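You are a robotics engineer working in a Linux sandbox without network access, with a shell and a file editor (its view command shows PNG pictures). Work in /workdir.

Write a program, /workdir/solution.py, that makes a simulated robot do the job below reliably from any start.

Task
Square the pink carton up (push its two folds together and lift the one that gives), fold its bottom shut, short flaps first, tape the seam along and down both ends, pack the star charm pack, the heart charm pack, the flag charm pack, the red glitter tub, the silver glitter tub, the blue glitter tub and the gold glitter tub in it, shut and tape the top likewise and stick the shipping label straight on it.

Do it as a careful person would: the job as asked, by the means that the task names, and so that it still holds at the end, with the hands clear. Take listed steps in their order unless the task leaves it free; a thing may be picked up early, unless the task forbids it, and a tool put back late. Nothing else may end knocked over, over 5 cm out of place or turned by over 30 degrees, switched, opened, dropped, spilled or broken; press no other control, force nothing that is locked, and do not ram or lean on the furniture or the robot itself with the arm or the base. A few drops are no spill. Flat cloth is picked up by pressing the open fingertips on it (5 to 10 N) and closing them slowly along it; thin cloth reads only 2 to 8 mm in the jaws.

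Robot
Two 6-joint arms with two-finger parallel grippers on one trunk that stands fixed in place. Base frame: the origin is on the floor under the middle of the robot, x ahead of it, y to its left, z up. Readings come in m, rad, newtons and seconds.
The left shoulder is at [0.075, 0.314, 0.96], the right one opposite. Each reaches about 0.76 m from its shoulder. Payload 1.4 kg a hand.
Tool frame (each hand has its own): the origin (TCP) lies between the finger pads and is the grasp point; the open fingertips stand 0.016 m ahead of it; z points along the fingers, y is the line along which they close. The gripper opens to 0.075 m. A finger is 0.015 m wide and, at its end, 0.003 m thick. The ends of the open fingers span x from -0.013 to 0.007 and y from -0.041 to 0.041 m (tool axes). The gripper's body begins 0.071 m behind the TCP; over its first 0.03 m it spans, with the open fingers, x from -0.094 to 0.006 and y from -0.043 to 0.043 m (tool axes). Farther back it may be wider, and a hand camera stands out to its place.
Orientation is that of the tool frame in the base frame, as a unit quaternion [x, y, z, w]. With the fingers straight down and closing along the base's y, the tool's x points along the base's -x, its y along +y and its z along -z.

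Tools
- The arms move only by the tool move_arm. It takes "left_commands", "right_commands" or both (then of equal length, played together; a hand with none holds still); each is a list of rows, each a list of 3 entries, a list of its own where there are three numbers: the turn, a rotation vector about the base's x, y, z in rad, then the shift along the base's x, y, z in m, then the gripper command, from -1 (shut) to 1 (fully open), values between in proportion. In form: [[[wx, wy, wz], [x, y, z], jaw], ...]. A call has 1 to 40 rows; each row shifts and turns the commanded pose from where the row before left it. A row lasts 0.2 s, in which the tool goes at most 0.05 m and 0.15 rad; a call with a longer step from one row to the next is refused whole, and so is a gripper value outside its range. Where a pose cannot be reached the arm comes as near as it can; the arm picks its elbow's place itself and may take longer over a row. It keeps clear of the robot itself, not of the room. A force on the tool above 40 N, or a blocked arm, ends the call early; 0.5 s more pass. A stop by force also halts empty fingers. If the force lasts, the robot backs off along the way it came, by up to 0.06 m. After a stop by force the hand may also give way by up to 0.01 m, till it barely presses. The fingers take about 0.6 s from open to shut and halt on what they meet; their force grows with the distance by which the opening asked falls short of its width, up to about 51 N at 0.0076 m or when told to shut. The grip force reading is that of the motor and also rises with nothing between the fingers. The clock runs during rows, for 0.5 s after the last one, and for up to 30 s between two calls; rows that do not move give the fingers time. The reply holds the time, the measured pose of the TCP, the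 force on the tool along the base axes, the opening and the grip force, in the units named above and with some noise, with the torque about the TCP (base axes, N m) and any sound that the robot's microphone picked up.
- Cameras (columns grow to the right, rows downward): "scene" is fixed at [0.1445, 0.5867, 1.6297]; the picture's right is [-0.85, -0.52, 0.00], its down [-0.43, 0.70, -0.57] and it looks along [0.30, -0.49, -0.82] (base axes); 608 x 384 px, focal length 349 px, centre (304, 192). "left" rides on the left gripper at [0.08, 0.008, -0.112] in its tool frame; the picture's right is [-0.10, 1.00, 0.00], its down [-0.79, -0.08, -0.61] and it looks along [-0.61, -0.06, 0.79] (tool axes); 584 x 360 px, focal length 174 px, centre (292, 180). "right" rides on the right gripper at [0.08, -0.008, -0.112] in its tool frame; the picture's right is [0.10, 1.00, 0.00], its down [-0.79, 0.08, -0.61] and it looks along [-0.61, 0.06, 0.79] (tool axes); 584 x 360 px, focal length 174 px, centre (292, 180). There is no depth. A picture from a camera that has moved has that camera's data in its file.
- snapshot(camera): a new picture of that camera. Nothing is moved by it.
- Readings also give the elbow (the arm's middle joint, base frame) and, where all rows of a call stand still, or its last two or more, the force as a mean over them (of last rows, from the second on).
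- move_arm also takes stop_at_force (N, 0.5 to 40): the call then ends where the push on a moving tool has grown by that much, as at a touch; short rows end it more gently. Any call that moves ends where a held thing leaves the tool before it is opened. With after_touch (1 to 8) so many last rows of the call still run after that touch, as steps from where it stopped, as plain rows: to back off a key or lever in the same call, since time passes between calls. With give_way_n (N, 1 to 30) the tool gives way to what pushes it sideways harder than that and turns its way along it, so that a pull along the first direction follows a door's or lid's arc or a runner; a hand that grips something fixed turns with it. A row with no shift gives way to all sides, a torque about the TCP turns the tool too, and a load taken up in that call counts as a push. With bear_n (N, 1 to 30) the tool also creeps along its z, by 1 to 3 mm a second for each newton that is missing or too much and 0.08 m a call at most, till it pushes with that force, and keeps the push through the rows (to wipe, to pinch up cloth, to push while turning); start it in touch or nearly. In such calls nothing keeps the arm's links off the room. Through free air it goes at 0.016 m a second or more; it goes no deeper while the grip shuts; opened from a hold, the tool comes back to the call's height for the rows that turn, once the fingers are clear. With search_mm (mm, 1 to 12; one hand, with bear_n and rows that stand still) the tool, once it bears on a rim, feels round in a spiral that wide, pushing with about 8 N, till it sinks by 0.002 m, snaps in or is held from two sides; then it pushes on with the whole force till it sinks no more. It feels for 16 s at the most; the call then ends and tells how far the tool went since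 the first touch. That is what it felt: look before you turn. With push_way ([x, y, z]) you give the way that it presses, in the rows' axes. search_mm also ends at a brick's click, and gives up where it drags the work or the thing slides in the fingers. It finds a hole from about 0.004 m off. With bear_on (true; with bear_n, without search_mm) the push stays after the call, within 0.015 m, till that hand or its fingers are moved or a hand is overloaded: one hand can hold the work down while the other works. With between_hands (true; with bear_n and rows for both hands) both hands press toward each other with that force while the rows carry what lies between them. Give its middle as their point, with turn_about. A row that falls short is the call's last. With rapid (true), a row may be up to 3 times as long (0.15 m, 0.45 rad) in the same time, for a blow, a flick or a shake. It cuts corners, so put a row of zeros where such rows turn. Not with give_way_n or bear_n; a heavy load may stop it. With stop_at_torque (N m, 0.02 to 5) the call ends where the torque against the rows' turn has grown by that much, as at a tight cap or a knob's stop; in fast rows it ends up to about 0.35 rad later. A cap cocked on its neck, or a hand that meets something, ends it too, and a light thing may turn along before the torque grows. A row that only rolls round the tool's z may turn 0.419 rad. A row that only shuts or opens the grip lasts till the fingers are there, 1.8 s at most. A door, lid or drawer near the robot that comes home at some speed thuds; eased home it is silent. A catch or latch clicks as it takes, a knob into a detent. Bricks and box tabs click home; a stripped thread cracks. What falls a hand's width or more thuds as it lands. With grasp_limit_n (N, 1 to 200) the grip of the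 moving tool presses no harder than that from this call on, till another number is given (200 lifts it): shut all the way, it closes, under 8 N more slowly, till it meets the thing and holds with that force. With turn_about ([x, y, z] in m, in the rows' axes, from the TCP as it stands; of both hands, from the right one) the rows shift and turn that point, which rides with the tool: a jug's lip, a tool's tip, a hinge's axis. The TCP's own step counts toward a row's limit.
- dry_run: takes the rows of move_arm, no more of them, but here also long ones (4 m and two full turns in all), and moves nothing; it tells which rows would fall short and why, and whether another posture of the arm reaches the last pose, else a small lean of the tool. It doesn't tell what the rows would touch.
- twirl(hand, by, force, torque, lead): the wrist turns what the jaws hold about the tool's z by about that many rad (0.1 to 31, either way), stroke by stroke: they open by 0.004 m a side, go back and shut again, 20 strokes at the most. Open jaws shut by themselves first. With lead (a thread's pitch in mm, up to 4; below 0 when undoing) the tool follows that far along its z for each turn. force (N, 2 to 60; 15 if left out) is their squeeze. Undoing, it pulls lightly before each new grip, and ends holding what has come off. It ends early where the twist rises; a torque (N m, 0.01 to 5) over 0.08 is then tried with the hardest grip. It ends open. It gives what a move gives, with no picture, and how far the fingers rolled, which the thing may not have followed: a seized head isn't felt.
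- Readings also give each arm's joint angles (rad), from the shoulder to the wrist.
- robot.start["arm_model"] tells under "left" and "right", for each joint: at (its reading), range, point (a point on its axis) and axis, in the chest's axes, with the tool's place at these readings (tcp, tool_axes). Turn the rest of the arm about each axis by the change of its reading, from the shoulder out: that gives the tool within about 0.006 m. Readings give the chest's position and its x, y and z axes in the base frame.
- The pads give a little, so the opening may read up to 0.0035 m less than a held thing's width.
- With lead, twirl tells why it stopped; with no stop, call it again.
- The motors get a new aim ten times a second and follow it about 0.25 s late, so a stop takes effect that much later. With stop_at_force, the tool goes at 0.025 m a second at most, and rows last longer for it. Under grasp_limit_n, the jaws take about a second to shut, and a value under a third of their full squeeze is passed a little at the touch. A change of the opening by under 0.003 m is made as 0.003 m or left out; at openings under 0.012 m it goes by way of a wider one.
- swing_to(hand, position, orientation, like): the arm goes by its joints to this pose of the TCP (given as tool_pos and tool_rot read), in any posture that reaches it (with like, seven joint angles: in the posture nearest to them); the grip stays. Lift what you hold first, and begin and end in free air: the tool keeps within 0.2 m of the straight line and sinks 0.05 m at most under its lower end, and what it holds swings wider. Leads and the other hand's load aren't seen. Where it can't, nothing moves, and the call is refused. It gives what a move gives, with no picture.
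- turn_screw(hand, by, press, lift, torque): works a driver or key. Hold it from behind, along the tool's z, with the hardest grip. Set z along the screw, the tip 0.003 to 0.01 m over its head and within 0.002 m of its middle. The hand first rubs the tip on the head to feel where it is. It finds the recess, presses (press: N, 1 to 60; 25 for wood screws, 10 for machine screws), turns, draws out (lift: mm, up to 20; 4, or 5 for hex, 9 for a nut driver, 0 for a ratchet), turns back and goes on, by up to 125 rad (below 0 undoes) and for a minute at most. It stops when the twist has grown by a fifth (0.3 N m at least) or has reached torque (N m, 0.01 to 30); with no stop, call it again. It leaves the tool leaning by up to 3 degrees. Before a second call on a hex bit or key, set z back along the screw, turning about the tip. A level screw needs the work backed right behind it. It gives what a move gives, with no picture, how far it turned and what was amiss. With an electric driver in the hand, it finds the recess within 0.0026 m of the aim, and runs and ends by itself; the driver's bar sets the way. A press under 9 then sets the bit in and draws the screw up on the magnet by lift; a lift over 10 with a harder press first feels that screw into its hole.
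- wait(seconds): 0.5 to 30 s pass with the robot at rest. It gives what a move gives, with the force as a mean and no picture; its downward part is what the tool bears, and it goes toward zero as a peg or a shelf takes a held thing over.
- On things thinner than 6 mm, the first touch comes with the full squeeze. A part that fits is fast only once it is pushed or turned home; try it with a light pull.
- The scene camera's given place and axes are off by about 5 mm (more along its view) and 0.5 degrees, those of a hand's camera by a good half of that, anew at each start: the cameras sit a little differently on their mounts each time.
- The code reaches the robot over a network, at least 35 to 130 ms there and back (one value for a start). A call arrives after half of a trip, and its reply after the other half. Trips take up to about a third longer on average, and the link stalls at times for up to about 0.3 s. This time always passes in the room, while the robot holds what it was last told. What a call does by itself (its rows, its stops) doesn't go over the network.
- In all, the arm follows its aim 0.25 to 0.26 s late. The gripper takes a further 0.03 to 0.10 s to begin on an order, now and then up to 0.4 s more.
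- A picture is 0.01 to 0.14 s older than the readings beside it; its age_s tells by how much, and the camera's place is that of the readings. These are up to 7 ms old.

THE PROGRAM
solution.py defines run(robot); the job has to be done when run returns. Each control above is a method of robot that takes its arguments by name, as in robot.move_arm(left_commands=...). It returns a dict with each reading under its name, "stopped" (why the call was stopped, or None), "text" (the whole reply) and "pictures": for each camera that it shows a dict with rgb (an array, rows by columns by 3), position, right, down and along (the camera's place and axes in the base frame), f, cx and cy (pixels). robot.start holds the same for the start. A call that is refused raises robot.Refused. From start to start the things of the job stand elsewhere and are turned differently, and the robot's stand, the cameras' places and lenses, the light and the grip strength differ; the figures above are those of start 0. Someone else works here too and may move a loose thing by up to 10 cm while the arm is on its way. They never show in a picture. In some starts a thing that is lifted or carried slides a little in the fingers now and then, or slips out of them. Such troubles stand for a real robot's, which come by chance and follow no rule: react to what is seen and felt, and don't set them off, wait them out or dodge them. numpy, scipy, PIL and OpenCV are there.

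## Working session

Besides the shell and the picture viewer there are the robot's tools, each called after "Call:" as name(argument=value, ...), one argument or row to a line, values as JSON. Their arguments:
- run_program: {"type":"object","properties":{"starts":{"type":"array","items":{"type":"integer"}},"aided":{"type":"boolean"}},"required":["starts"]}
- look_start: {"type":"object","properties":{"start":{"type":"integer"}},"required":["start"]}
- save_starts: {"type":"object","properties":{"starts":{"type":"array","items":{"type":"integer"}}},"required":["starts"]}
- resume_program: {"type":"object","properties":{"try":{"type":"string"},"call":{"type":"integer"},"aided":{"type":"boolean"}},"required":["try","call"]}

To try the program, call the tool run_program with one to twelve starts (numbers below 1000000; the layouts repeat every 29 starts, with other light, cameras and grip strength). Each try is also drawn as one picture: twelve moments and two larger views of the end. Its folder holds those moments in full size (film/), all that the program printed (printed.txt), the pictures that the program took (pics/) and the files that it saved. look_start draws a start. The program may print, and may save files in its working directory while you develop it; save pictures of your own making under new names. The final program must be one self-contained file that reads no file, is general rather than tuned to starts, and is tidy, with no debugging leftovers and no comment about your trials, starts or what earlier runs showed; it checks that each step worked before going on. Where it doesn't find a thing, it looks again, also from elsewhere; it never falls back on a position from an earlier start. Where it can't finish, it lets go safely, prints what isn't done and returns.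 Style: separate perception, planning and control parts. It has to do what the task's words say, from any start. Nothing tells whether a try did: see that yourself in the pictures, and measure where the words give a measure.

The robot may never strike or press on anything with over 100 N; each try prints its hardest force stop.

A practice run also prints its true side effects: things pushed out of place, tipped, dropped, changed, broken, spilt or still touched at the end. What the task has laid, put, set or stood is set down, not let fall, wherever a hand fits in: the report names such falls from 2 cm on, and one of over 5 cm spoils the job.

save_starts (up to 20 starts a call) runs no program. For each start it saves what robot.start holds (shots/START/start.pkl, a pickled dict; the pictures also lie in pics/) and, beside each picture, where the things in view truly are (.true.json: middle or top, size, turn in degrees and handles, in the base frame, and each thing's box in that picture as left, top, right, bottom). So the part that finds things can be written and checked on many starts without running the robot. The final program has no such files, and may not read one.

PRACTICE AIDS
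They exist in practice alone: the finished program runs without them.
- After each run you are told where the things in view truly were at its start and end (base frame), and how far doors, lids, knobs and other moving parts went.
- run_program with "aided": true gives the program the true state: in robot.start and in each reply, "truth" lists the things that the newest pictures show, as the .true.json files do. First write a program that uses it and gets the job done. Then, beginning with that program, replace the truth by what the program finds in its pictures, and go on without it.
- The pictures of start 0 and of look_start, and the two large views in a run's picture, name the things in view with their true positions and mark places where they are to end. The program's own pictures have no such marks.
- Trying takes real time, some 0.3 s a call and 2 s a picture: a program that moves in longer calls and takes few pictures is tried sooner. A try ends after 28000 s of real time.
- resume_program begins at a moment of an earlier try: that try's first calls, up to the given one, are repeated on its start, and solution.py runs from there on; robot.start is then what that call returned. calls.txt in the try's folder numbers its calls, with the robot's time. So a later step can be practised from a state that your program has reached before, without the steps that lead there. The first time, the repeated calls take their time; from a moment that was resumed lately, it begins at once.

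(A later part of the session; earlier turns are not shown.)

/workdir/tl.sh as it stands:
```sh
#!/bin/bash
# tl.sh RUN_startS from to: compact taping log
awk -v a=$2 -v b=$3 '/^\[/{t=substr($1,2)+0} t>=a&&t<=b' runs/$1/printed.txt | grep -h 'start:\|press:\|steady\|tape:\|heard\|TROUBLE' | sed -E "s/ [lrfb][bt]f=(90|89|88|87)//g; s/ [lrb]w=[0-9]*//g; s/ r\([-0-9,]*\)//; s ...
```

```bash
cd /workdir && cat prog/j_folds.py; sed -n '/^class Gun/,/^@dataclass\|^class [A-Z][a-z]*:$/p' prog/b_things.py | head -60
```

```text
from i_carry import *

# ---------------------------------------------------------------------------------------------------------------------
# Control: squaring the carton up, standing it and folding its flaps
# ---------------------------------------------------------------------------------------------------------------------


class Folder(Worker):
    """Works on the open carton. Short flaps are folded while it stands ACROSS the table, long ones at a SLANT."""

    def slide(self, goal):
        """Draws the flat carton over the table under the fingertips of both hands."""
        rig, carton = self.rig, self.scene.carton
        self.go({hand: sliding(carton, hand, 0.06) for hand in HANDS}, SHUT)
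        rig.track({hand: sliding(carton, hand, 0.012) for hand in HANDS}, speed=0.1)
        rig.move({hand: (sliding(carton, hand), -5 * Z) for hand in HANDS}, speed=0.04)
        self.scene.becoming = (goal,)
        for share in (0.3, 0.65, 1.0):
            rig.track({hand: (sliding(partway(carton, goal, share), hand), -5 * Z) for hand in HANDS}, speed=0.06)
        rig.relax()
        rig.move({hand: sliding(goal, hand, 0.05) for hand in HANDS}, speed=0.1)
        self.eyes.carton(goal, lean=0)

    def square(self):
        if abs(self.scene.carton.lean) < 20:
            return
        if self.scene.carton.lean > 80 and apart(goal := squaring_place(self.scene), self.scene.carton):
            self.slide(goal)
        rig, carton = self.rig, self.scene.carton
        self.scene.becoming = tuple(replace(carton, lean=lean) for lean in (6.0, 35.0, 62.0))
        folds = Folds(carton)
        left, right = folds.left(), folds.right()
        angles = [angle for angle in (7, 12, 20, 30, 45, 60, 75, 90, 100) if angle > 90 - carton.lean]
        flat = carton.lean > 80
        ready = shifted(right, HOVER) if flat else folds.lifting(90 - carton.lean, 0.05)[0]
        rig.move({"left": SHUT, "right": jaw_for(Folds.CRADLE)})
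        self.go({"left": shifted(left, HOVER), "right": ready})
        expect(self.eyes.carton_stayed(*HANDS), "the carton has moved")
        rig.track({"left": shifted(left, 0.02 * Z), "right": shifted(right, 0.02 * Z) if flat else ready}, speed=0.12)
        rig.move({"left": (shifted(left, -0.002 * Z), -7 * Z), "right": shifted(right, -0.004 * Z) if flat else ready}, speed=0.04, hold=1)
        left, inward = rig.pose("left"), -folds.across
        if flat:
            right = shifted(right, (rig.lag("right")[2] - 0.002) * Z + 0.024 * folds.across)
            rig.move({"left": (left, -8 * Z), "right": [shifted(right, 0.003 * Z - 0.022 * folds.across), right]}, speed=0.05)
            rig.move({"left": (left, 8 * (inward - Z)), "right": (right, -8 * inward)}, speed=0.05, hold=1)
            left = rig.pose("left")
            folds.feel(rig.pose("right"))
            expect(abs(folds.hinge[0] + LONG / 2) < 0.022, "the fingers missed the carton's folds")
            rig.move({"left": (left, 20 * inward - 10 * Z), "right": folds.lifting(2)}, speed=0.05)
        for first in range(0, len(angles), 2):
            lifts = [folds.lifting(angle) for angle in angles[first:first + 2]]
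            rig.move({"left": [(left, -(push @ inward) * inward - 8 * Z) for _, push in lifts], "right": lifts}, speed=0.1)
        rig.move({"right": folds.lifting(108)})
        rig.relax("left")
        rig.move({"left": [shifted(left, 0.012 * (Z - inward)), shifted(left, 0.08 * (Z - inward))]})
        rig.move({"right": [folds.lifting(angle) for angle in (120, 129, 135)]}, speed=0.1)
        rig.move({"right": [folds.lifting(120), folds.lifting(100)[0], shifted(folds.lifting(85)[0], 0.035 * (Z + inward))]}, speed=0.15)
        expect(abs(self.eyes.carton(replace(carton, lean=6.0), lean=15).lean) < 20, "the carton did not stay square")

    def stand(self):
        """Stands the lying carton up by a flap of the end that faces the robot."""
        rig, lying = self.rig, self.scene.carton
        if lying.standing:
            return
        before, around, bent = upper_flap_grip(lying)
        self.go({"left": REST["left"], "right": before}, OPEN)
        expect(self.eyes.carton_stayed("right"), "the carton has moved")
        rig.track({"right": around}, speed=0.1)
        rig.move({"right": [(blend(around, bent, 0.5), 0.0), (bent, SHUT)]}, speed=0.04)
        self.grip("right", SHUT, 0.0005, 0.008, "the carton's flap")
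        rig.relax("right")
        goal = Carton(self.scene.bench(), PACKING if lying.floored else ACROSS, lying.lean, floored=lying.floored).folded(right=-20)
        self.scene.becoming = goal, replace(goal, place=lying.place), replace(lying, place=goal.place)
        raised, over, down = shifted(bent, 0.1 * Z), standing_grip(goal, 17, 0.03, 0.055), standing_grip(goal, 15, 0, 0.005)
        rig.move({"right": raised}, speed=0.12)
        rig.track({"right": [frame((raised[:3, 3] + over[:3, 3]) / 2 + [-0.03, 0, 0.04], pointing(0, 30, -10)), over]})
        rig.move({"right": down}, speed=0.04, hold=1)
        self.let_go("right", 0.0, backed(down, 0.04))
        self.eyes.carton(goal, lean=12, loose=SIDES)

    def ramp_down(self, side):
        """Starts a short flap off, bearing on it so steeply that the open carton neither slides nor folds flat."""
        rig, carton = self.rig, self.scene.carton
        start = max(0.0, carton.angle(side))
        ready = shifted(ramping(carton, side, start), 0.012 * Z + 0.004 * hinge_axes(carton, side)[0])
        self.go({"right": shifted(ready, 0.015 * Z)}, SHUT)
        rig.track({"right": ready})
        for angle in (12, 24, 35, 44, 52):
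            rig.move({"right": (ramping(carton, side, max(angle, start)), -4 * Z)})
            rig.correct("right", gain=0.5)
        rig.relax("right")
        rig.move({"right": [ramping(carton, side, 35, 0.002), shifted(ramping(carton, side, 20, 0.006), 0.03 * Z)]}, speed=0.12)
        self.eyes.carton(carton.folded(**{side: 28.0}), loose=SIDES)

    def fold_short_flaps(self):
        """Bends both short flaps far inward at once, so that they stay nearly shut."""
        rig, carton = self.rig, self.scene.carton
        if not carton.floored and min(carton.angle("near"), carton.angle("far")) < 18:
            for side in ("far", "near"):
                self.go({"left": REST["left"]})
                self.ramp_down(side)
            carton = self.scene.carton
        starts = dict(zip(HANDS, (carton.angle("near"), carton.angle("far"))))
        self.scene.becoming = (carton.folded(near=65, far=65),)
        self.go({hand: overbending(carton, hand, starts[hand], 0.035) for hand in HANDS}, SHUT)
        rig.track({hand: overbending(carton, hand, starts[hand], 0.012) for hand in HANDS})
        for angle in (-15, 0, 15, 30, 45, 60, 75, 90, 105, 120, 132, 140)[:-1 if carton.floored else None]:
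            if angle > min(starts.values()):
                rig.track({hand: overbending(carton, hand, max(angle, starts[hand] + 5)) for hand in HANDS})
        rig.relax()
        rig.move({hand: [overbending(carton, hand, *at) for at in ((115, 0.002), (80, 0.006), (50, 0.02), (20, 0.03))] for hand in HANDS},
                 speed=0.12)
        carton = self.eyes.carton(carton.folded(near=73, far=73), loose=SIDES)
        expect(min(carton.angle("near"), carton.angle("far")) > 55, "a short flap sprang back")

    def spread(self):
        """Wedges the open right fingers between the short flaps, bears these down, and steers the carton to its slant."""
        rig, carton = self.rig, self.scene.carton
        self.go({"right": between_flaps(carton, 0.085, 0.0, 25)}, 0.2)
        rig.track({"right": [between_flaps(carton, 0.035), between_flaps(carton, 0.012)]}, speed=0.1)
        rig.move({"right": [between_flaps(carton, 0.007), jaw_for(0.07)]}, hold=1)
        rig.move({"right": [(between_flaps(carton, -0.015), -8 * Z), (between_flaps(carton, -0.036), jaw_for(0.066), -6 * Z)]}, speed=0.04, hold=1)
        goal = replace(carton, place=self.scene.bench() - [0, 0.012], yaw=SLANT - 5)
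        self.scene.becoming = (goal.folded(near=73, far=73),)
        rig.relax("right")
        rig.track({"right": [between_flaps(partway(carton, goal, s), -0.03) for s in np.linspace(0, 1, 5)]}, speed=0.07, turn=0.4)
        rig.move({"right": (between_flaps(goal, -0.036), -3 * Z)}, speed=0.05, hold=1)
        carton = self.eyes.carton(goal.folded(near=105, far=105), ["left"])
        self.scene.becoming = carton.folded(near=73, far=73), carton.folded(left=30, near=86, far=86)

    def start_long_flap(self):
        """Bends the left flap in over the short ones while these are held down; it then holds them by itself."""
        rig = self.rig
        if self.scene.carton.loose() == HANDS and self.scene.carton.angle("left") > 22:
            return
        self.spread()
        carton = self.scene.carton
        start = carton.angle("left")
        self.go({"left": flap_grip(carton, start, 0.06)}, 0.2)
        rig.track({"left": flap_grip(carton, start)}, speed=0.1)
        rig.move({"left": flap_grip(carton, start)})
        self.grip("left", SHUT, 0.0005, 0.008, "the long flap")
        for angle in (15, 30, 45):
            rig.track({"left": flap_grip(carton, max(angle, start))})
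        rig.relax("right")
        rig.move({"right": [0.0, 0.0, 0.0, between_flaps(carton, 0.03, -0.035, 20), between_flaps(carton, 0.09, -0.045, 25)]})
        self.go({"right": vantage("right", carton, self.scene.solids())})
        for angle in (58, 70):
            rig.track({"left": flap_grip(carton, angle)})
        rig.relax("left")
        rig.move({"left": flap_grip(carton, 36)})
        self.let_go("left", -0.3, flap_grip(carton, 36, 0.06))
        carton = self.eyes.carton(carton.folded(left=30, near=86, far=86), loose=HANDS)
        expect(carton.angle("left") > 22, "the long flap did not go in over the short ones")

    def fold_long_flaps(self):
        """Presses both long flaps shut at once, from opposite sides; they then stay half shut."""
        rig, carton = self.rig, self.scene.carton
        starts = {side: carton.angle(side) - 3 for side in HANDS}
        self.scene.becoming = (carton.folded(left=42, right=42),)
        self.go({side: shifted(pressing(carton, side, starts[side], 0.035), 0.02 * Z) for side in HANDS}, SHUT)
        rig.track({side: pressing(carton, side, starts[side], 0.012) for side in HANDS})
        for angles in ((38, -3), (48, 6), (60, 9), (74, 9), (86, 9), (93, 9)):
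            rig.track({side: (pressing(carton, side, max(angle, starts[side])), flap_push(carton, side, angle, starts[side]))
                       for side, angle in zip(HANDS, angles)})
        for angle in (24, 40, 56, 70, 82, 93):
            push = flap_push(carton, "right", angle, starts["right"])
            rig.move({"left": (pressing(carton, "left", 93), -10 * Z - 0.6 * push * [1, 1, 0]),
                      "right": (pressing(carton, "right", max(angle, starts["right"])), push)})
            rig.correct("right")
        rig.relax()
        rig.move({side: [pressing(carton, side, *at) for at in ((70, 0.003), (48, 0.012), (35, 0.035))] for side in HANDS}, speed=0.1)
        carton = self.eyes.carton(carton.folded(left=42, right=42, near=88, far=88), loose=HANDS)
        expect(min(carton.angle("left"), carton.angle("right")) > 34, "a long flap sprang back")

    def hold_shut(self):
        """Shuts both long flaps with the left fingers, which stay on them."""
        rig, carton = self.rig, self.scene.carton
        start = min(carton.angle("left"), carton.angle("right"), 80)
        self.go({"left": astride(carton, start, 0.04)[0]}, OPEN)
        rig.track({"left": astride(carton, start, 0.008)[0]}, speed=0.1)
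        for angle in (55, 68, 80, 91):
            pose, opening = astride(carton, angle)
            rig.track({"left": (pose, jaw_for(opening), -11 * ramp(angle, start, 90) * Z)}, speed=0.05)
        self.scene.carton, self.scene.becoming = carton.folded(left=90, right=90, near=90, far=90), (carton,)
class Gun:
    """The tape gun in its own frame: x from the handle toward the roller, z along the roll's axis, up as it lies."""

    HEIGHT, WEIGHT, WIDTH = TABLE + 0.029, 3.6, 0.023
    HUB, ROLLER, BALANCE, GRIP = vec(0.038, 0.011, 0), vec(0.1435, -0.0525, 0), vec(0.03, 0, 0), vec(-0.055, -0.017, -0.006)
    BALLS = np.array([(0.036, 0.0115, 0, 0.058), (0.135, -0.045, 0, 0.034), (0.09, -0.02, 0, 0.04),
                      *[(x, -0.017, 0, 0.02) for x in (-0.05, -0.08, -0.11, -0.14)]])
    ROLL, CORE = drum(HUB, 0.054, -0.027, 0.023), drum(HUB, 0.0365, 0.0225, 0.0228)
    HANDLE = np.vstack([block((-0.152, -0.017 - y, -z), (-0.024, -0.017 + y, z)) for y, z in ((0.011, 0.01), (0.005, 0.016))])

    @classmethod
    def parts(cls, G):
        return {"orange": [apply(G, cls.ROLL)], "blue": [apply(G, cls.CORE), apply(G, cls.HANDLE)]}

    @classmethod
    def spheres(cls, G):
        return np.column_stack([apply(G, cls.BALLS[:, :3]), cls.BALLS[:, 3]])

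    @staticmethod
    def solids(G):
        return [Solid(G, (-0.016, -0.04, -0.029), (0.088, 0.063, 0.029)), Solid(G, (0.08, -0.063, -0.029), (0.154, 0, 0.029)),
                Solid(G, (-0.153, -0.029, -0.029), (0.0, -0.005, 0.017))]
```

```bash
cd /workdir && ./tl.sh 058_start2 440 600; echo; echo ======; ./tl.sh 058_start4 385 440
```

```text
[447] start:61 e(-1,-1,-7) F(7,-2,-2) R(136,-5,-61) Rt(142,-16,-61) | C(491,-72,866) y148
[448] start:62 l(382,-94,934) e(0,0,-2) F(0,-1,10) w38 R(141,-1,-57) Rt(142,-13,-60) | C(491,-72,866) y148
[450] e(1,1,5) F(8,-3,-1) R(126,5,-49) Rt(124,-8,-53) | C(491,-72,866) y148 rip
[451] e(1,1,5) F(9,-4,-2) R(129,5,-49) Rt(126,-8,-53) | C(491,-72,866) y148
[452] e(1,2,5) F(8,-4,-4) R(128,6,-49) Rt(124,-8,-53) | C(490,-72,867) y148 rip
[453] e(2,3,5) F(5,-3,-7) R(128,9,-23) Rt(122,-3,-28) | C(490,-71,867) y148 rip
[454] e(2,2,3) F(6,-2,-6) R(126,6,-3) Rt(122,-8,-8) | C(489,-71,868) y148
[456] e(0,-2,-3) F(6,-3,-4) R(124,-3,4) Rt(122,-19,0) | C(489,-71,868) y148
[457] e(1,-6,-4) F(7,-1,2) R(112,-11,8) Rt(112,-28,6) | C(489,-71,866) y148
[459] e(4,-4,2) F(4,0,4) R(86,-2,12) Rt(88,-16,10) | C(489,-71,866) y148
[461] e(-2,1,1) F(3,0,3) R(39,0,12) Rt(41,-14,10) | C(489,-71,866) y148
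[463] steady:75 l(456,-61,960) e(2,4,-1) F(-6,3,-1) w0 R(39,0,13) Rt(41,-15,10) | C(490,-71,866) y148
[465] steady:77 l(449,-65,930) e(-5,0,-6) F(-1,2,17) w0 R(38,0,12) Rt(39,-15,10) | C(489,-71,866) y148 snap,
[467] e(-3,2,1) F(4,0,3) R(-4,1,12) Rt(-3,-12,9) | C(489,-71,866) y148 rip
[470] e(-2,1,1) F(1,2,4) R(-42,3,12) Rt(-41,-11,9) | C(489,-71,866) y148 rip
[472] e(-2,0,1) F(0,-1,3) R(-75,0,12) Rt(-74,-12,9) | C(489,-71,866) y148 rip
[473] e(0,-1,-1) F(1,-3,0) R(-102,-1,12) Rt(-100,-16,10) | C(489,-71,866) y148
[475] e(-3,4,0) F(1,-4,-6) R(-127,6,7) Rt(-126,-7,4) | C(489,-71,866) y148
[476] e(-1,1,0) F(0,-1,-5) R(-122,1,9) Rt(-118,-12,7) | C(489,-71,866) y148
[477] e(0,0,0) F(-1,-2,-6) R(-119,0,11) Rt(-117,-12,10) | C(489,-72,866) y148
[478] e(1,-2,2) F(1,-1,-3) R(-119,-3,13) Rt(-117,-15,11) | C(489,-72,866) y148
[479] e(1,-1,1) F(2,-1,-4) R(-120,-3,12) Rt(-117,-16,10) | C(489,-72,866) y148
[480] e(0,-1,0) F(1,1,-3) R(-123,-1,9) Rt(-121,-13,7) | C(489,-72,866) y148
[481] e(0,1,4) F(-2,1,-2) R(-126,3,-2) Rt(-126,-10,-5) | C(489,-72,866) y148 rip
[483] e(-1,3,1) F(-6,3,-3) R(-128,5,-7) Rt(-127,-8,-9) | C(489,-72,866) y148 rip
[484] e(-2,0,1) F(-4,1,-1) R(-127,-2,-26) Rt(-123,-15,-27) | C(491,-72,866) y149 rip
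[486] e(-1,0,-1) F(-6,2,-2) R(-127,-2,-54) Rt(-124,-14,-55) | C(491,-72,866) y149 snap
[487] e(1,1,0) F(-3,4,-7) R(-125,3,-53) Rt(-124,-10,-55) | C(492,-72,866) y149
[489] tape:99 e(-1,-1,-3) F(0,-2,-5) R(-145,-1,-56) Rt(-145,-11,-60) | C(492,-72,866) y149
[490] tape:100 l(459,-66,985) e(5,-1,-1) F(-1,1,-2) w0 e(-2,3,2) F(1,-2,-6) R(-160,7,37) Rt(-160,-9,30) | C(491,-68,866) y150
## TROUBLE call 446 t=513 tape the bottom: the tape doesn't lie along the seam and down the wall ['tape:104', 'expect:18']
[559] start:61 e(-1,-1,-8) F(7,-1,-2) R(135,-6,-62) Rt(141,-16,-64) | C(490,-69,866) y150
[560] start:62 l(381,-90,933) e(-4,2,-3) F(-5,6,17) w38 R(140,-2,-59) Rt(141,-15,-63) | C(490,-69,866) y150
[561] e(1,0,5) F(8,-3,-2) R(126,4,-49) Rt(123,-9,-53) | C(490,-69,866) y150 rip
[562] e(1,0,5) F(6,-4,-2) R(128,5,-48) Rt(125,-9,-53) | C(490,-69,866) y150
[563] e(1,0,5) F(4,-4,-6) R(128,5,-48) Rt(125,-9,-53) | C(490,-69,866) y150 rip
[564] e(3,2,4) F(4,-3,-7) R(128,9,-24) Rt(125,-6,-29) | C(490,-69,866) y150 rip
[566] e(2,2,4) F(5,-3,-7) R(128,7,-3) Rt(124,-7,-9) | C(490,-70,866) y150 rip
[567] e(0,0,-1) F(6,-2,-2) R(124,1,6) Rt(120,-15,1) | C(490,-70,866) y150
[569] e(1,-5,-4) F(4,-1,1) R(112,-8,9) Rt(113,-22,5) | C(490,-70,866) y150
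[570] e(4,-4,2) F(4,0,4) R(89,-3,12) Rt(89,-17,10) | C(490,-70,866) y150 rip
[572] e(-1,1,1) F(3,0,2) R(40,1,13) Rt(42,-14,10) | C(490,-70,866) y150
[574] steady:75 l(457,-57,959) e(2,4,-2) F(-5,3,0) w0 R(40,1,13) Rt(41,-14,10) | C(490,-70,866) y150
[576] steady:77 l(450,-61,930) e(-5,0,-6) F(-1,1,17) w0 R(40,1,13) Rt(41,-14,10) | C(490,-70,866) y150 rip
[578] e(-2,1,0) F(3,0,2) R(-1,2,12) Rt(0,-11,10) | C(490,-70,866) y150 rip,
[581] e(-1,0,1) F(1,2,2) R(-39,1,12) Rt(-36,-12,10) | C(490,-70,866) y150 rip
[583] e(-2,0,0) F(1,0,3) R(-73,-1,12) Rt(-72,-13,9) | C(490,-70,866) y150 rip
[585] e(0,0,0) F(0,0,3) R(-101,0,13) Rt(-99,-15,10) | C(490,-70,866) y150
[586] e(-3,4,1) F(0,-4,-7) R(-124,6,10) Rt(-121,-8,7) | C(490,-70,866) y150
[587] e(-1,2,0) F(-1,1,-3) R(-121,3,10) Rt(-120,-9,6) | C(490,-70,866) y150
[588] e(0,1,0) F(0,1,-4) R(-117,1,12) Rt(-116,-11,10) | C(490,-70,866) y150
[589] e(1,-1,1) F(0,-2,-5) R(-120,-2,11) Rt(-116,-15,10) | C(490,-70,866) y150
[590] e(1,0,7) F(-2,1,0) R(-119,2,5) Rt(-119,-10,3) | C(490,-70,866) y150
[591] e(1,0,6) F(-4,3,3) R(-119,2,5) Rt(-119,-10,3) | C(490,-70,866) y150
[592] e(1,0,6) F(-4,1,0) R(-119,3,4) Rt(-118,-9,3) | C(490,-70,866) y150
[593] e(1,1,5) F(-8,7,6) R(-118,3,2) Rt(-114,-11,4) | C(492,-71,866) y150
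[595] e(6,-3,16) F(-12,6,11) R(-97,1,0) Rt(-94,-14,4) | C(506,-75,866) y154
[596] e(2,15,35) F(-12,8,17) R(-93,42,-8) Rt(-95,-14,4) | C(506,-75,866) y154
[598] e(7,17,40) F(-10,9,16) R(-90,54,-7) Rt(-95,-16,6) | C(506,-75,866) y154
[599] e(11,17,44) F(-9,7,14) R(-87,61,-6) Rt(-95,-18,6) | C(506,-75,866) y154
======

[386] e(-2,1,1) F(4,0,3) R(40,0,12) Rt(43,9,11) | C(492,-77,866) y148
[388] steady:75 l(456,-70,961) e(2,4,0) F(-6,3,-2) w0 R(40,0,13) Rt(41,9,11) | C(492,-77,866) y148
[390] steady:77 l(449,-74,930) e(-6,0,-6) F(0,2,19) w0 R(39,0,12) Rt(43,9,11) | C(491,-78,866) y148 rip,
[392] e(-2,2,1) F(3,1,3) R(-4,2,12) Rt(-1,11,11) | C(491,-78,866) y148 rip
[394] e(-2,2,1) F(2,2,4) R(-42,4,12) Rt(-40,13,10) | C(491,-78,866) y148 rip
[396] e(1,0,1) F(1,-1,4) R(-72,1,13) Rt(-70,9,10) | C(491,-78,866) y148 rip
[398] e(-1,-1,-1) F(1,-2,2) R(-102,-1,13) Rt(-98,9,11) | C(491,-78,866) y148
[399] e(-1,3,0) F(1,-2,-7) R(-124,4,9) Rt(-120,14,7) | C(491,-78,866) y148
[400] e(-1,1,0) F(1,0,-4) R(-122,2,10) Rt(-120,12,6) | C(491,-78,866) y148
[400] e(0,-2,0) F(0,0,-2) R(-122,-3,9) Rt(-117,7,8) | C(491,-78,866) y148
[402] e(1,1,7) F(-2,0,2) R(-122,3,5) Rt(-118,13,5) | C(491,-78,866) y148
[402] e(1,1,7) F(-2,2,3) R(-121,4,5) Rt(-118,14,5) | C(491,-78,866) y148
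[403] e(1,1,6) F(-4,5,4) R(-122,5,4) Rt(-119,15,4) | C(491,-78,866) y148
[404] e(1,2,6) F(-8,8,5) R(-120,7,3) Rt(-116,15,4) | C(493,-79,866) y149
[406] e(3,2,20) F(-12,5,14) R(-108,10,0) Rt(-106,14,4) | C(502,-78,866) y151
[407] e(3,15,37) F(-14,10,19) R(-104,41,-6) Rt(-104,17,4) | C(502,-78,866) y151
[408] e(7,15,42) F(-11,7,16) R(-103,51,-5) Rt(-106,19,4) | C(502,-78,866) y151
[410] e(12,14,44) F(-11,5,16) R(-102,59,-6) Rt(-107,19,3) | C(502,-78,866) y151
[411] e(12,16,44) F(-10,4,15) R(-103,60,-6) Rt(-109,20,3) | C(502,-78,866) y151
[412] e(13,16,43) F(-10,5,15) R(-101,59,-7) Rt(-107,21,3) | C(502,-78,866) y151 snap
[413] tape:99 e(9,13,28) F(0,1,1) R(-113,41,-23) Rt(-115,0,-20) | C(502,-78,866) y151
[415] tape:100 l(458,-74,984) e(3,0,-2) F(-3,1,-2) w0 e(-1,2,0) F(-1,-3,-8) R(-132,3,37) Rt(-133,-43,41) | C(502,-79,866) y151
## TROUBLE call 435 t=437 tape the bottom: the tape doesn't lie along the seam and down the wall ['tape:104', 'expect:18']
```

```bash
cd /workdir && awk '/^\[/{t=substr($1,2)+0} t>=456&&t<=470' runs/058_start2/printed.txt | cut -c1-260
```

```text
[456] press:18 r(531,-182,1121) e(0,-2,-3) F(6,-3,-4) w22 G(7,7,4) R(124,-3,4) dG(-1,-2,0) Rt(122,-19,0) | C(489,-71,868) y148 t90 bbf=90 bw=91 fbf=90 lbf=90 rbf=90 rw=89
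[457] press:18 r(514,-175,1124) e(1,-6,-4) F(7,-1,2) w22 G(6,9,3) R(112,-11,8) dG(0,-2,0) Rt(112,-28,6) | C(489,-71,866) y148 t90 bbf=90 bw=91 fbf=90 lbf=90 rbf=90 rw=89
[459] press:18 r(488,-155,1126) e(4,-4,2) F(4,0,4) w22 G(5,7,2) R(86,-2,12) dG(0,-2,1) Rt(88,-16,10) | C(489,-71,866) y148 t90 bbf=90 bw=91 fbf=90 lbf=90 rbf=90 rw=89
[461] press:18 r(451,-131,1127) e(-2,1,1) F(3,0,3) w22 G(6,7,2) R(39,0,12) dG(0,-2,1) Rt(41,-14,10) | C(489,-71,866) y148 t90 bbf=90 bw=91 fbf=90 lbf=90 rbf=90 rw=89
[463] steady:75 l(456,-61,960) e(2,4,-1) F(-6,3,-1) w0 G(5,8,2) R(39,0,13) dG(1,-2,1) Rt(41,-15,10) | C(490,-71,866) y148 t90 bbf=90 bw=91 fbf=90 lbf=90 lw=89 rbf=90 rw=89
[465] steady:77 l(449,-65,930) e(-5,0,-6) F(-1,2,17) w0 G(6,7,2) R(38,0,12) dG(0,-2,1) Rt(39,-15,10) | C(489,-71,866) y148 t90 bbf=90 bw=91 fbf=90 lbf=90 rbf=90 rw=89
      ! {'heard': 'snap, rip, rip'}
[467] press:18 r(388,-91,1117) e(-3,2,1) F(4,0,3) w22 G(6,7,3) R(-4,1,12) dG(1,-2,1) Rt(-3,-12,9) | C(489,-71,866) y148 t90 bbf=90 bw=91 fbf=90 lbf=90 rbf=90 rw=89
      ! {'heard': 'rip'}
[470] press:18 r(326,-52,1100) e(-2,1,1) F(1,2,4) w22 G(5,7,3) R(-42,3,12) dG(0,-2,0) Rt(-41,-11,9) | C(489,-71,866) y148 t90 bbf=90 bw=91 fbf=90 lbf=90 rbf=90 rw=89
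      ! {'heard': 'rip'}
```

```bash
cd /workdir && cat prog/l_turn.py prog/n_label.py prog/m_pack.py; sed -n '1,110p' prog/b_things.py
```

```text
from k_tape import *

# ---------------------------------------------------------------------------------------------------------------------
# Control: turning the carton over
# ---------------------------------------------------------------------------------------------------------------------


class Turner(Worker):
    """Pinches the carton between both hands to turn it round on the table, and to lay it on its side."""

    FORCE, HANDOVER = 12.0, -57.0

    def close(self, pinch):
        rig, carton = self.rig, self.scene.carton
        ready = {hand: T for hand, (T, _) in pinch.poses(carton, 0.025).items()}
        self.go({hand: shifted(T, 0.05 * Z) for hand, T in ready.items()}, SHUT)
        expect(self.eyes.carton_stayed(*HANDS), "the carton has moved")
        rig.track(ready, speed=0.1)
        rig.track({hand: T for hand, (T, _) in pinch.poses(carton, 0.006).items()}, speed=0.06)
        pinch.half += self.lead(pinch.poses(carton))

    def lead(self, *stages, down=0.0, speed=0.08):
        """Takes the pinch through stages; returns how much farther apart than planned each hand stays."""
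        rig = self.rig
        rig.move({hand: [(stage[hand][0], -self.FORCE * stage[hand][1] - down * Z) for stage in stages] for hand in HANDS},
                 speed=speed, turn=0.5)
        wider = np.mean([rig.lag(hand) @ stages[-1][hand][1] for hand in HANDS])
        expect(abs(wider) < 0.014, "the carton has slipped from between the hands")
        for hand, (T, normal) in stages[-1].items():
            rig.hands[hand].aim = shifted(T, wider * normal)
        rig.correct(*HANDS, gain=0.6)
        return wider

    def part(self, stage):
        self.rig.relax()
        self.rig.move({hand: [shifted(T, 0.004 * normal), shifted(T, 0.03 * normal), shifted(T, 0.04 * normal + 0.06 * Z)]
                       for hand, (T, normal) in stage.items()}, speed=0.1)

    def drag(self, pinch, goal):
        carton, self.scene.becoming = self.scene.carton, (goal,)
        for shares in ((0.15, 0.3), (0.5, 0.7), (0.85, 1.0)):
            self.lead(*(pinch.poses(partway(carton, goal, s)) for s in shares), down=0.7)
        self.scene.carton = goal

    def swivel(self):
        """Turns the carton so far that the right hand can get at its farther end."""
        scene, pinch = self.scene, Pinch(ends=False)
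        if scene.carton.yaw > self.HANDOVER + 6:
            self.close(pinch)
            self.drag(pinch, replace(scene.carton, place=scene.bench() - [0.01, 0], yaw=self.HANDOVER))
            self.part(pinch.poses(scene.carton))
            expect(self.eyes.carton(scene.carton, lean=2).yaw < self.HANDOVER + 6, "the carton did not turn")

    def lay_down(self):
        """Lays the carton on its side, with its open top toward the robot."""
        scene, pinch = self.scene, Pinch(ends=True)
        if not scene.carton.standing:
            return
        self.swivel()
        self.close(pinch)
        self.drag(pinch, replace(scene.carton, place=scene.bench(), yaw=ACROSS))
        carton, tilt = scene.carton, Pinch.CARRIED
        lying = Carton(vec(max(0.48, scene.front + 0.17), carton.place[1]), ACROSS, -carton.lean, standing=False, floored=True)
        foot = replace(carton, place=lying.place - (WALL / 2 + FLAP + SHORT / 2 + BOARD) * vec(-sin(ACROSS), cos(ACROSS)))
        scene.becoming = foot, lying
        self.lead(pinch.poses(carton, lift=0.025), speed=0.05)
        for s in (1 / 3, 2 / 3, 1):
            self.lead(pinch.poses(partway(carton, foot, s), tilt=s * tilt, lift=0.018))
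        self.lead(pinch.poses(foot, tilt=tilt), speed=0.04)
        for tilts in ((52, 58), (65, 72), (79, 85), (90,)):
            self.lead(*(pinch.poses(foot, tilt=tilt) for tilt in tilts), down=1.5, speed=0.05)
        self.part(pinch.poses(foot, tilt=90))
        self.eyes.carton(lying, lean=3)
from m_pack import *

# ---------------------------------------------------------------------------------------------------------------------
# Control: the label
# ---------------------------------------------------------------------------------------------------------------------


class Labeller(Worker):
    """Peels the label off its feeder with the left hand and sticks it on the top, along the seam.

    `sticker` is set while the label is in the fingers.
    """

    sticker, laid = None, False

    def take_stock(self):
        """The hands that hold the label."""
        return [] if self.sticker is None else ["left"]

    def peel(self):
        rig = self.rig
        self.go({"right": vantage("right", self.scene.carton, self.scene.solids())})
        self.eyes.label()
        sticker = Sticker(self.scene)
        expect(sticker.merit > BRUSHING, "the label can't be reached")
        T = sticker.feeder @ sticker.pinch(sticker.dip)
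        self.go({"left": backed(T, 0.04)}, jaw_for(0.03))
        rig.track({"left": backed(T, 0.018)}, speed=0.08)
        rig.track({"left": T}, speed=0.04)
        rig.move({"left": T})
        rig.move({"left": SHUT}, hold=3)
        rig.move({"left": sticker.peeling()}, speed=0.04)
        expect(not self.eyes.label_on_feeder(), "the label has stayed on its feeder")
        self.sticker = sticker

    def stick(self):
        if self.laid:
            return
        if self.sticker is None:
            self.peel()
        rig, scene, sticker = self.rig, self.scene, self.sticker
        rig.hands["left"].carry([(0, 0, 0.055, 0.045)])
        self.go({"left": sticker.laying(scene.carton)[0]})
        rig.hands["left"].carry()
        carton = self.eyes.carton(scene.carton, ["right"], lean=2)
        self.go({"right": Sticker.pinning(carton, 0.09)}, SHUT)
        for T in sticker.laying(carton):
            rig.track({"left": T}, speed=0.05)
        rig.track({"right": Sticker.pinning(carton, 0.015)}, speed=0.1)
        rig.move({"right": [Sticker.pinning(carton), -7 * Z]}, speed=0.04, hold=1)
        self.sticker, self.laid = None, True
        rig.move({"left": (shifted(T, 0.004 * Z), jaw_for(0.014))}, hold=2)
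        rig.move({"left": backed(shifted(T, 0.004 * Z), 0.035)}, speed=0.03)
        rig.relax()
        rig.move({"left": shifted(backed(T, 0.05), 0.05 * Z), "right": Sticker.pinning(carton, 0.06)}, speed=0.1)

    def smooth(self):
        """Strokes the label down, first near its middle and then near its sides."""
        rig, carton = self.rig, self.scene.carton
        self.go({"left": Sticker.stroking(carton, 0.03, 0.04), "right": Sticker.anchoring(carton, 0.04)}, SHUT)
        rig.track({"right": Sticker.anchoring(carton, 0.01)}, speed=0.1)
        rig.move({"right": [Sticker.anchoring(carton), -16 * Z]}, speed=0.04)
        rig.correct("right", gain=0.5)
        for opening in (0.014, 0.042):
            rig.track({"left": (Sticker.stroking(carton, 0.04, 0.015), jaw_for(opening))}, speed=0.12)
            rig.move({"left": [(Sticker.stroking(carton, along), -4.5 * Z) for along in (0.04, -0.046)] +
                              [Sticker.stroking(carton, -0.046, 0.025)]}, speed=0.05)
        rig.relax()
        rig.move({"left": Sticker.stroking(carton, -0.046, 0.05), "right": Sticker.anchoring(carton, 0.05)}, speed=0.1)
        carton = self.eyes.carton(carton, lean=2)
        label = self.eyes.label_on(carton)
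        expect(label is not None and abs(wrap(label.yaw - carton.yaw, 180)) < 8, "the label is not seen to lie straight on the carton")
from l_turn import *

# ---------------------------------------------------------------------------------------------------------------------
# Control: packing
# ---------------------------------------------------------------------------------------------------------------------


class Packer(Worker):
    """Packs the goods with the right hand, to which the left one brings those that it can't take where they stand."""

    def __init__(self, rig, eyes, porter):
        super().__init__(rig, eyes)
        self.porter = porter

    def flare(self):
        """Bends both short flaps outward at once, which makes room for the hand."""
        rig, carton = self.rig, self.scene.carton
        starts = dict(zip(HANDS, (carton.angle("near"), carton.angle("far"))))
        ready = {hand: flaring(carton, hand, starts[hand], 0.014)[0] for hand in HANDS}
        self.go({hand: shifted(T, 0.045 * Z) for hand, T in ready.items()}, SHUT)
        expect(self.eyes.carton_stayed(*HANDS), "the carton has moved")
        rig.track(ready, speed=0.1)
        for angle in (-8, -25, -42, -54, -60):
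            rig.track({hand: flaring(carton, hand, min(angle, starts[hand])) for hand in HANDS}, speed=0.08)
        rig.relax()
        back = {hand: flaring(carton, hand, -25, 0.008)[0] for hand in HANDS}
        rig.move({hand: [flaring(carton, hand, -42, 0.002)[0], T, shifted(T, 0.05 * Z)] for hand, T in back.items()}, speed=0.1)
        carton = self.eyes.carton(carton.folded(near=-27, far=-27), loose=SIDES)
        expect(max(carton.angle("near"), carton.angle("far")) < -17, "a short flap sprang back")

    def grasp(self, thing):
        return stowing_grasp(thing, self.scene.solids("table", thing.kind))

    def bring(self, kind, first):
        """Has a thing set down where the right hand can take it; for the first in turn that place is cleared if need be."""
        def handy(thing):
            return self.grasp(thing)[1]

        scene = self.scene
        if handy(scene.goods[kind]) < 0.3:
            self.porter.shift(kind, scene.handover(), [scene.carton.solid()], handy)
        if first and handy(scene.goods[kind]) < 0.08:
            self.porter.hand_over(kind, [scene.carton.solid()], handy)
        return handy(scene.goods[kind]) > 0.08

    def pack(self, count):
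        """Packs the goods in their order till so many are in; one that can't be got at yet waits for the next."""
        scene = self.scene
        if scene.missing():
            self.find_lost()
        while len(scene.packed) < count:
            waiting = [kind for kind in GOODS if kind in scene.goods]
            kind = next((kind for kind in waiting if self.bring(kind, kind == waiting[0])), None)
            self.stow(kind or max(waiting, key=lambda kind: self.grasp(scene.goods[kind])[1]))

    def find_lost(self):
        """Looks for goods that have slipped out, on the table and then in the carton."""
        scene = self.scene
        try:
            self.eyes.goods(scene.missing())
        except Trouble:
            scene.packed += tuple(self.eyes.inside(scene.missing()))
            if scene.missing():
                raise

    def stow(self, kind):
        rig, scene = self.rig, self.scene
        self.go({"left": REST["left"]})
        self.porter.take("right", kind, self.grasp)
        self.go({"right": Stowage.way(scene.carton, kind)[0]})
        scene.carton = self.eyes.glance("right") or self.eyes.carton(scene.carton, ["left"], lean=2)
        *way, down = Stowage.way(scene.carton, kind)
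        for T in way:
            rig.track({"right": T}, speed=0.12)
        rig.move({"right": down}, speed=0.05, hold=1)
        self.porter.unload()
        scene.packed += (kind,)
        rig.move({"right": jaw_for(2 * kind.half + 0.008)}, hold=2)
        rig.move({"right": way[::-1]}, speed=0.12)
from a_geometry import *

# ---------------------------------------------------------------------------------------------------------------------
# Models of the robot's hands and of the things of the job
# ---------------------------------------------------------------------------------------------------------------------

TIP = vec(0.0, 0.0, 0.016)
TIP_CORNERS = block((-0.008, -0.003, 0.016), (0.007, 0.003, 0.016))[::2]
HAND_BALLS = np.array([*((x, y, -0.08, 0.027) for x in (-0.074, -0.016) for y in (-0.026, 0.026)), (-0.044, 0.0, -0.105, 0.045),
                       (-0.044, 0.0, -0.14, 0.043), (0.03, 0.0, -0.125, 0.022), (0.085, 0.0, -0.12, 0.028)])
FINGER_BALLS = np.array([(-0.002, -0.002, 0.009, 0.008), (-0.008, -0.005, -0.008, 0.014), (-0.02, -0.004, -0.03, 0.023),
                         (-0.047, 0.001, -0.052, 0.02)])


def balls(hand, q, opening, load=()):
    """Spheres (x, y, z, radius) that wrap a forearm, its hand and what it carries."""
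    _, elbow, pitch, centre, T = ARMS[hand].links(q)
    fingers = [(FINGER_BALLS + [0, opening / 2, 0, 0]) * [1, side, 1, 1] for side in (1, -1)]
    local = np.vstack([HAND_BALLS, *fingers, np.reshape(load, (-1, 4))])
    arm = [[*(elbow + s * (pitch - elbow)), 0.045] for s in np.linspace(0, 1, 5)] + [[*centre, 0.045]]
    return np.vstack([np.column_stack([apply(T, local[:, :3]), local[:, 3]]), arm])


def finger_parts(opening):
    """The two fingers as a camera sees them, each in two convex pieces, in the tool's frame."""
    def section(depth, thickness):
        return block((-0.008 - 0.93 * depth, 0.0006, 0.016 - depth), (0.004, thickness, 0.016 - depth))[::2]

    tip, middle, root = section(0, 0.003), section(0.025, 0.0077), section(0.062, 0.023)
    return [(np.vstack(ends) + Y * opening / 2) * [1, side, 1] for side in (1, -1) for ends in ((tip, middle), (middle, root))]


def hand_parts(opening):
    roots = [block((-0.07, opening / 2, -0.072), (0.0, opening / 2 + 0.024, -0.046)) * [1, side, 1] for side in (1, -1)]
    body = [block((-0.094, -0.05, -0.095), (-0.004, 0.05, -0.062)), block((-0.075, -0.03, -0.15), (-0.01, 0.03, -0.09))]
    return finger_parts(opening) + roots + body


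class Solid:
    """A box-shaped obstacle between two corners given in a frame."""

    def __init__(self, T, low, high):
        self.pose, self.back, self.low, self.high = T, inv(T), np.array(low, float), np.array(high, float)

    def corners(self):
        return apply(self.pose, block(self.low, self.high))

    def distance(self, points):
        p = apply(self.back, points)
        beyond = np.maximum(self.low - p, p - self.high)
        return np.linalg.norm(np.maximum(beyond, 0), axis=-1) + np.minimum(beyond.max(-1), 0)


LONG, SHORT, WALL, FLAP, BOARD, SLOT = 0.22, 0.15, 0.102, 0.076, 0.0037, 0.003
SIDES = ("left", "right", "near", "far")


@dataclass(frozen=True)
class Carton:
    """The carton. Its frame lies in the rim of the end being worked on, x along the long walls, z out of that end.

    Standing, that end is up and `place` is under its middle; lying, it faces the robot at a yaw of -90 and `place`
    is the middle of the lower wall. `lean` is how far the short walls are from square, nearly 90 when it is flat.
    """

    place: tuple
    yaw: float
    lean: float = 0.0
    standing: bool = True
    floored: bool = False
    flaps: tuple = (0.0, 0.0, 0.0, 0.0)

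    def folded(self, **angles):
        return replace(self, flaps=tuple(angles.get(side, angle) for side, angle in zip(SIDES, self.flaps)))

    def angle(self, side):
        return self.flaps[SIDES.index(side)]

    def loose(self):
        """The flaps that are in sight and free to spring."""
        if not self.standing or min(self.flaps) > 80:
            return ()
        return HANDS if min(self.angle("near"), self.angle("far")) > 80 else SIDES

    def across(self):
        return vec(sin(self.lean), cos(self.lean), 0)

    def depth(self):
        return WALL + (BOARD / 2 if self.floored else FLAP)

    def frame(self):
        if self.standing:
            return upright(self.place, self.yaw, TABLE + self.depth())
        lower = upright(self.place, self.yaw, TABLE + BOARD) @ frame(R=rot(X, 90))
        return lower @ frame(self.across() * SHORT / 2 + Z * WALL / 2)

    def hinge(self, side):
        """The frame of a wall's upper hinge in the carton's own: y out of the wall, z along the open flap."""
        sign = 1 if side in ("left", "far") else -1
        if side in ("left", "right"):
            return frame(sign * (self.across() * SHORT / 2 + BOARD / 2 * Y), axes(Z, y=sign * Y))
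        normal = sign * np.cross(self.across(), Z)
        return frame(sign * LONG / 2 * X + BOARD / 2 * normal - 0.004 * Z, axes(Z, y=normal))

    def flap(self, side, angle=None):
        """The frame of a flap folded inward by an angle: y out of its outer face, z from its hinge to its edge."""
        return self.frame() @ self.hinge(side) @ frame(R=rot(X, self.angle(side) if angle is None else angle))

    def parts(self):
        """The corners of the walls, of the flaps at the working end and of those at the other, four of each."""
```

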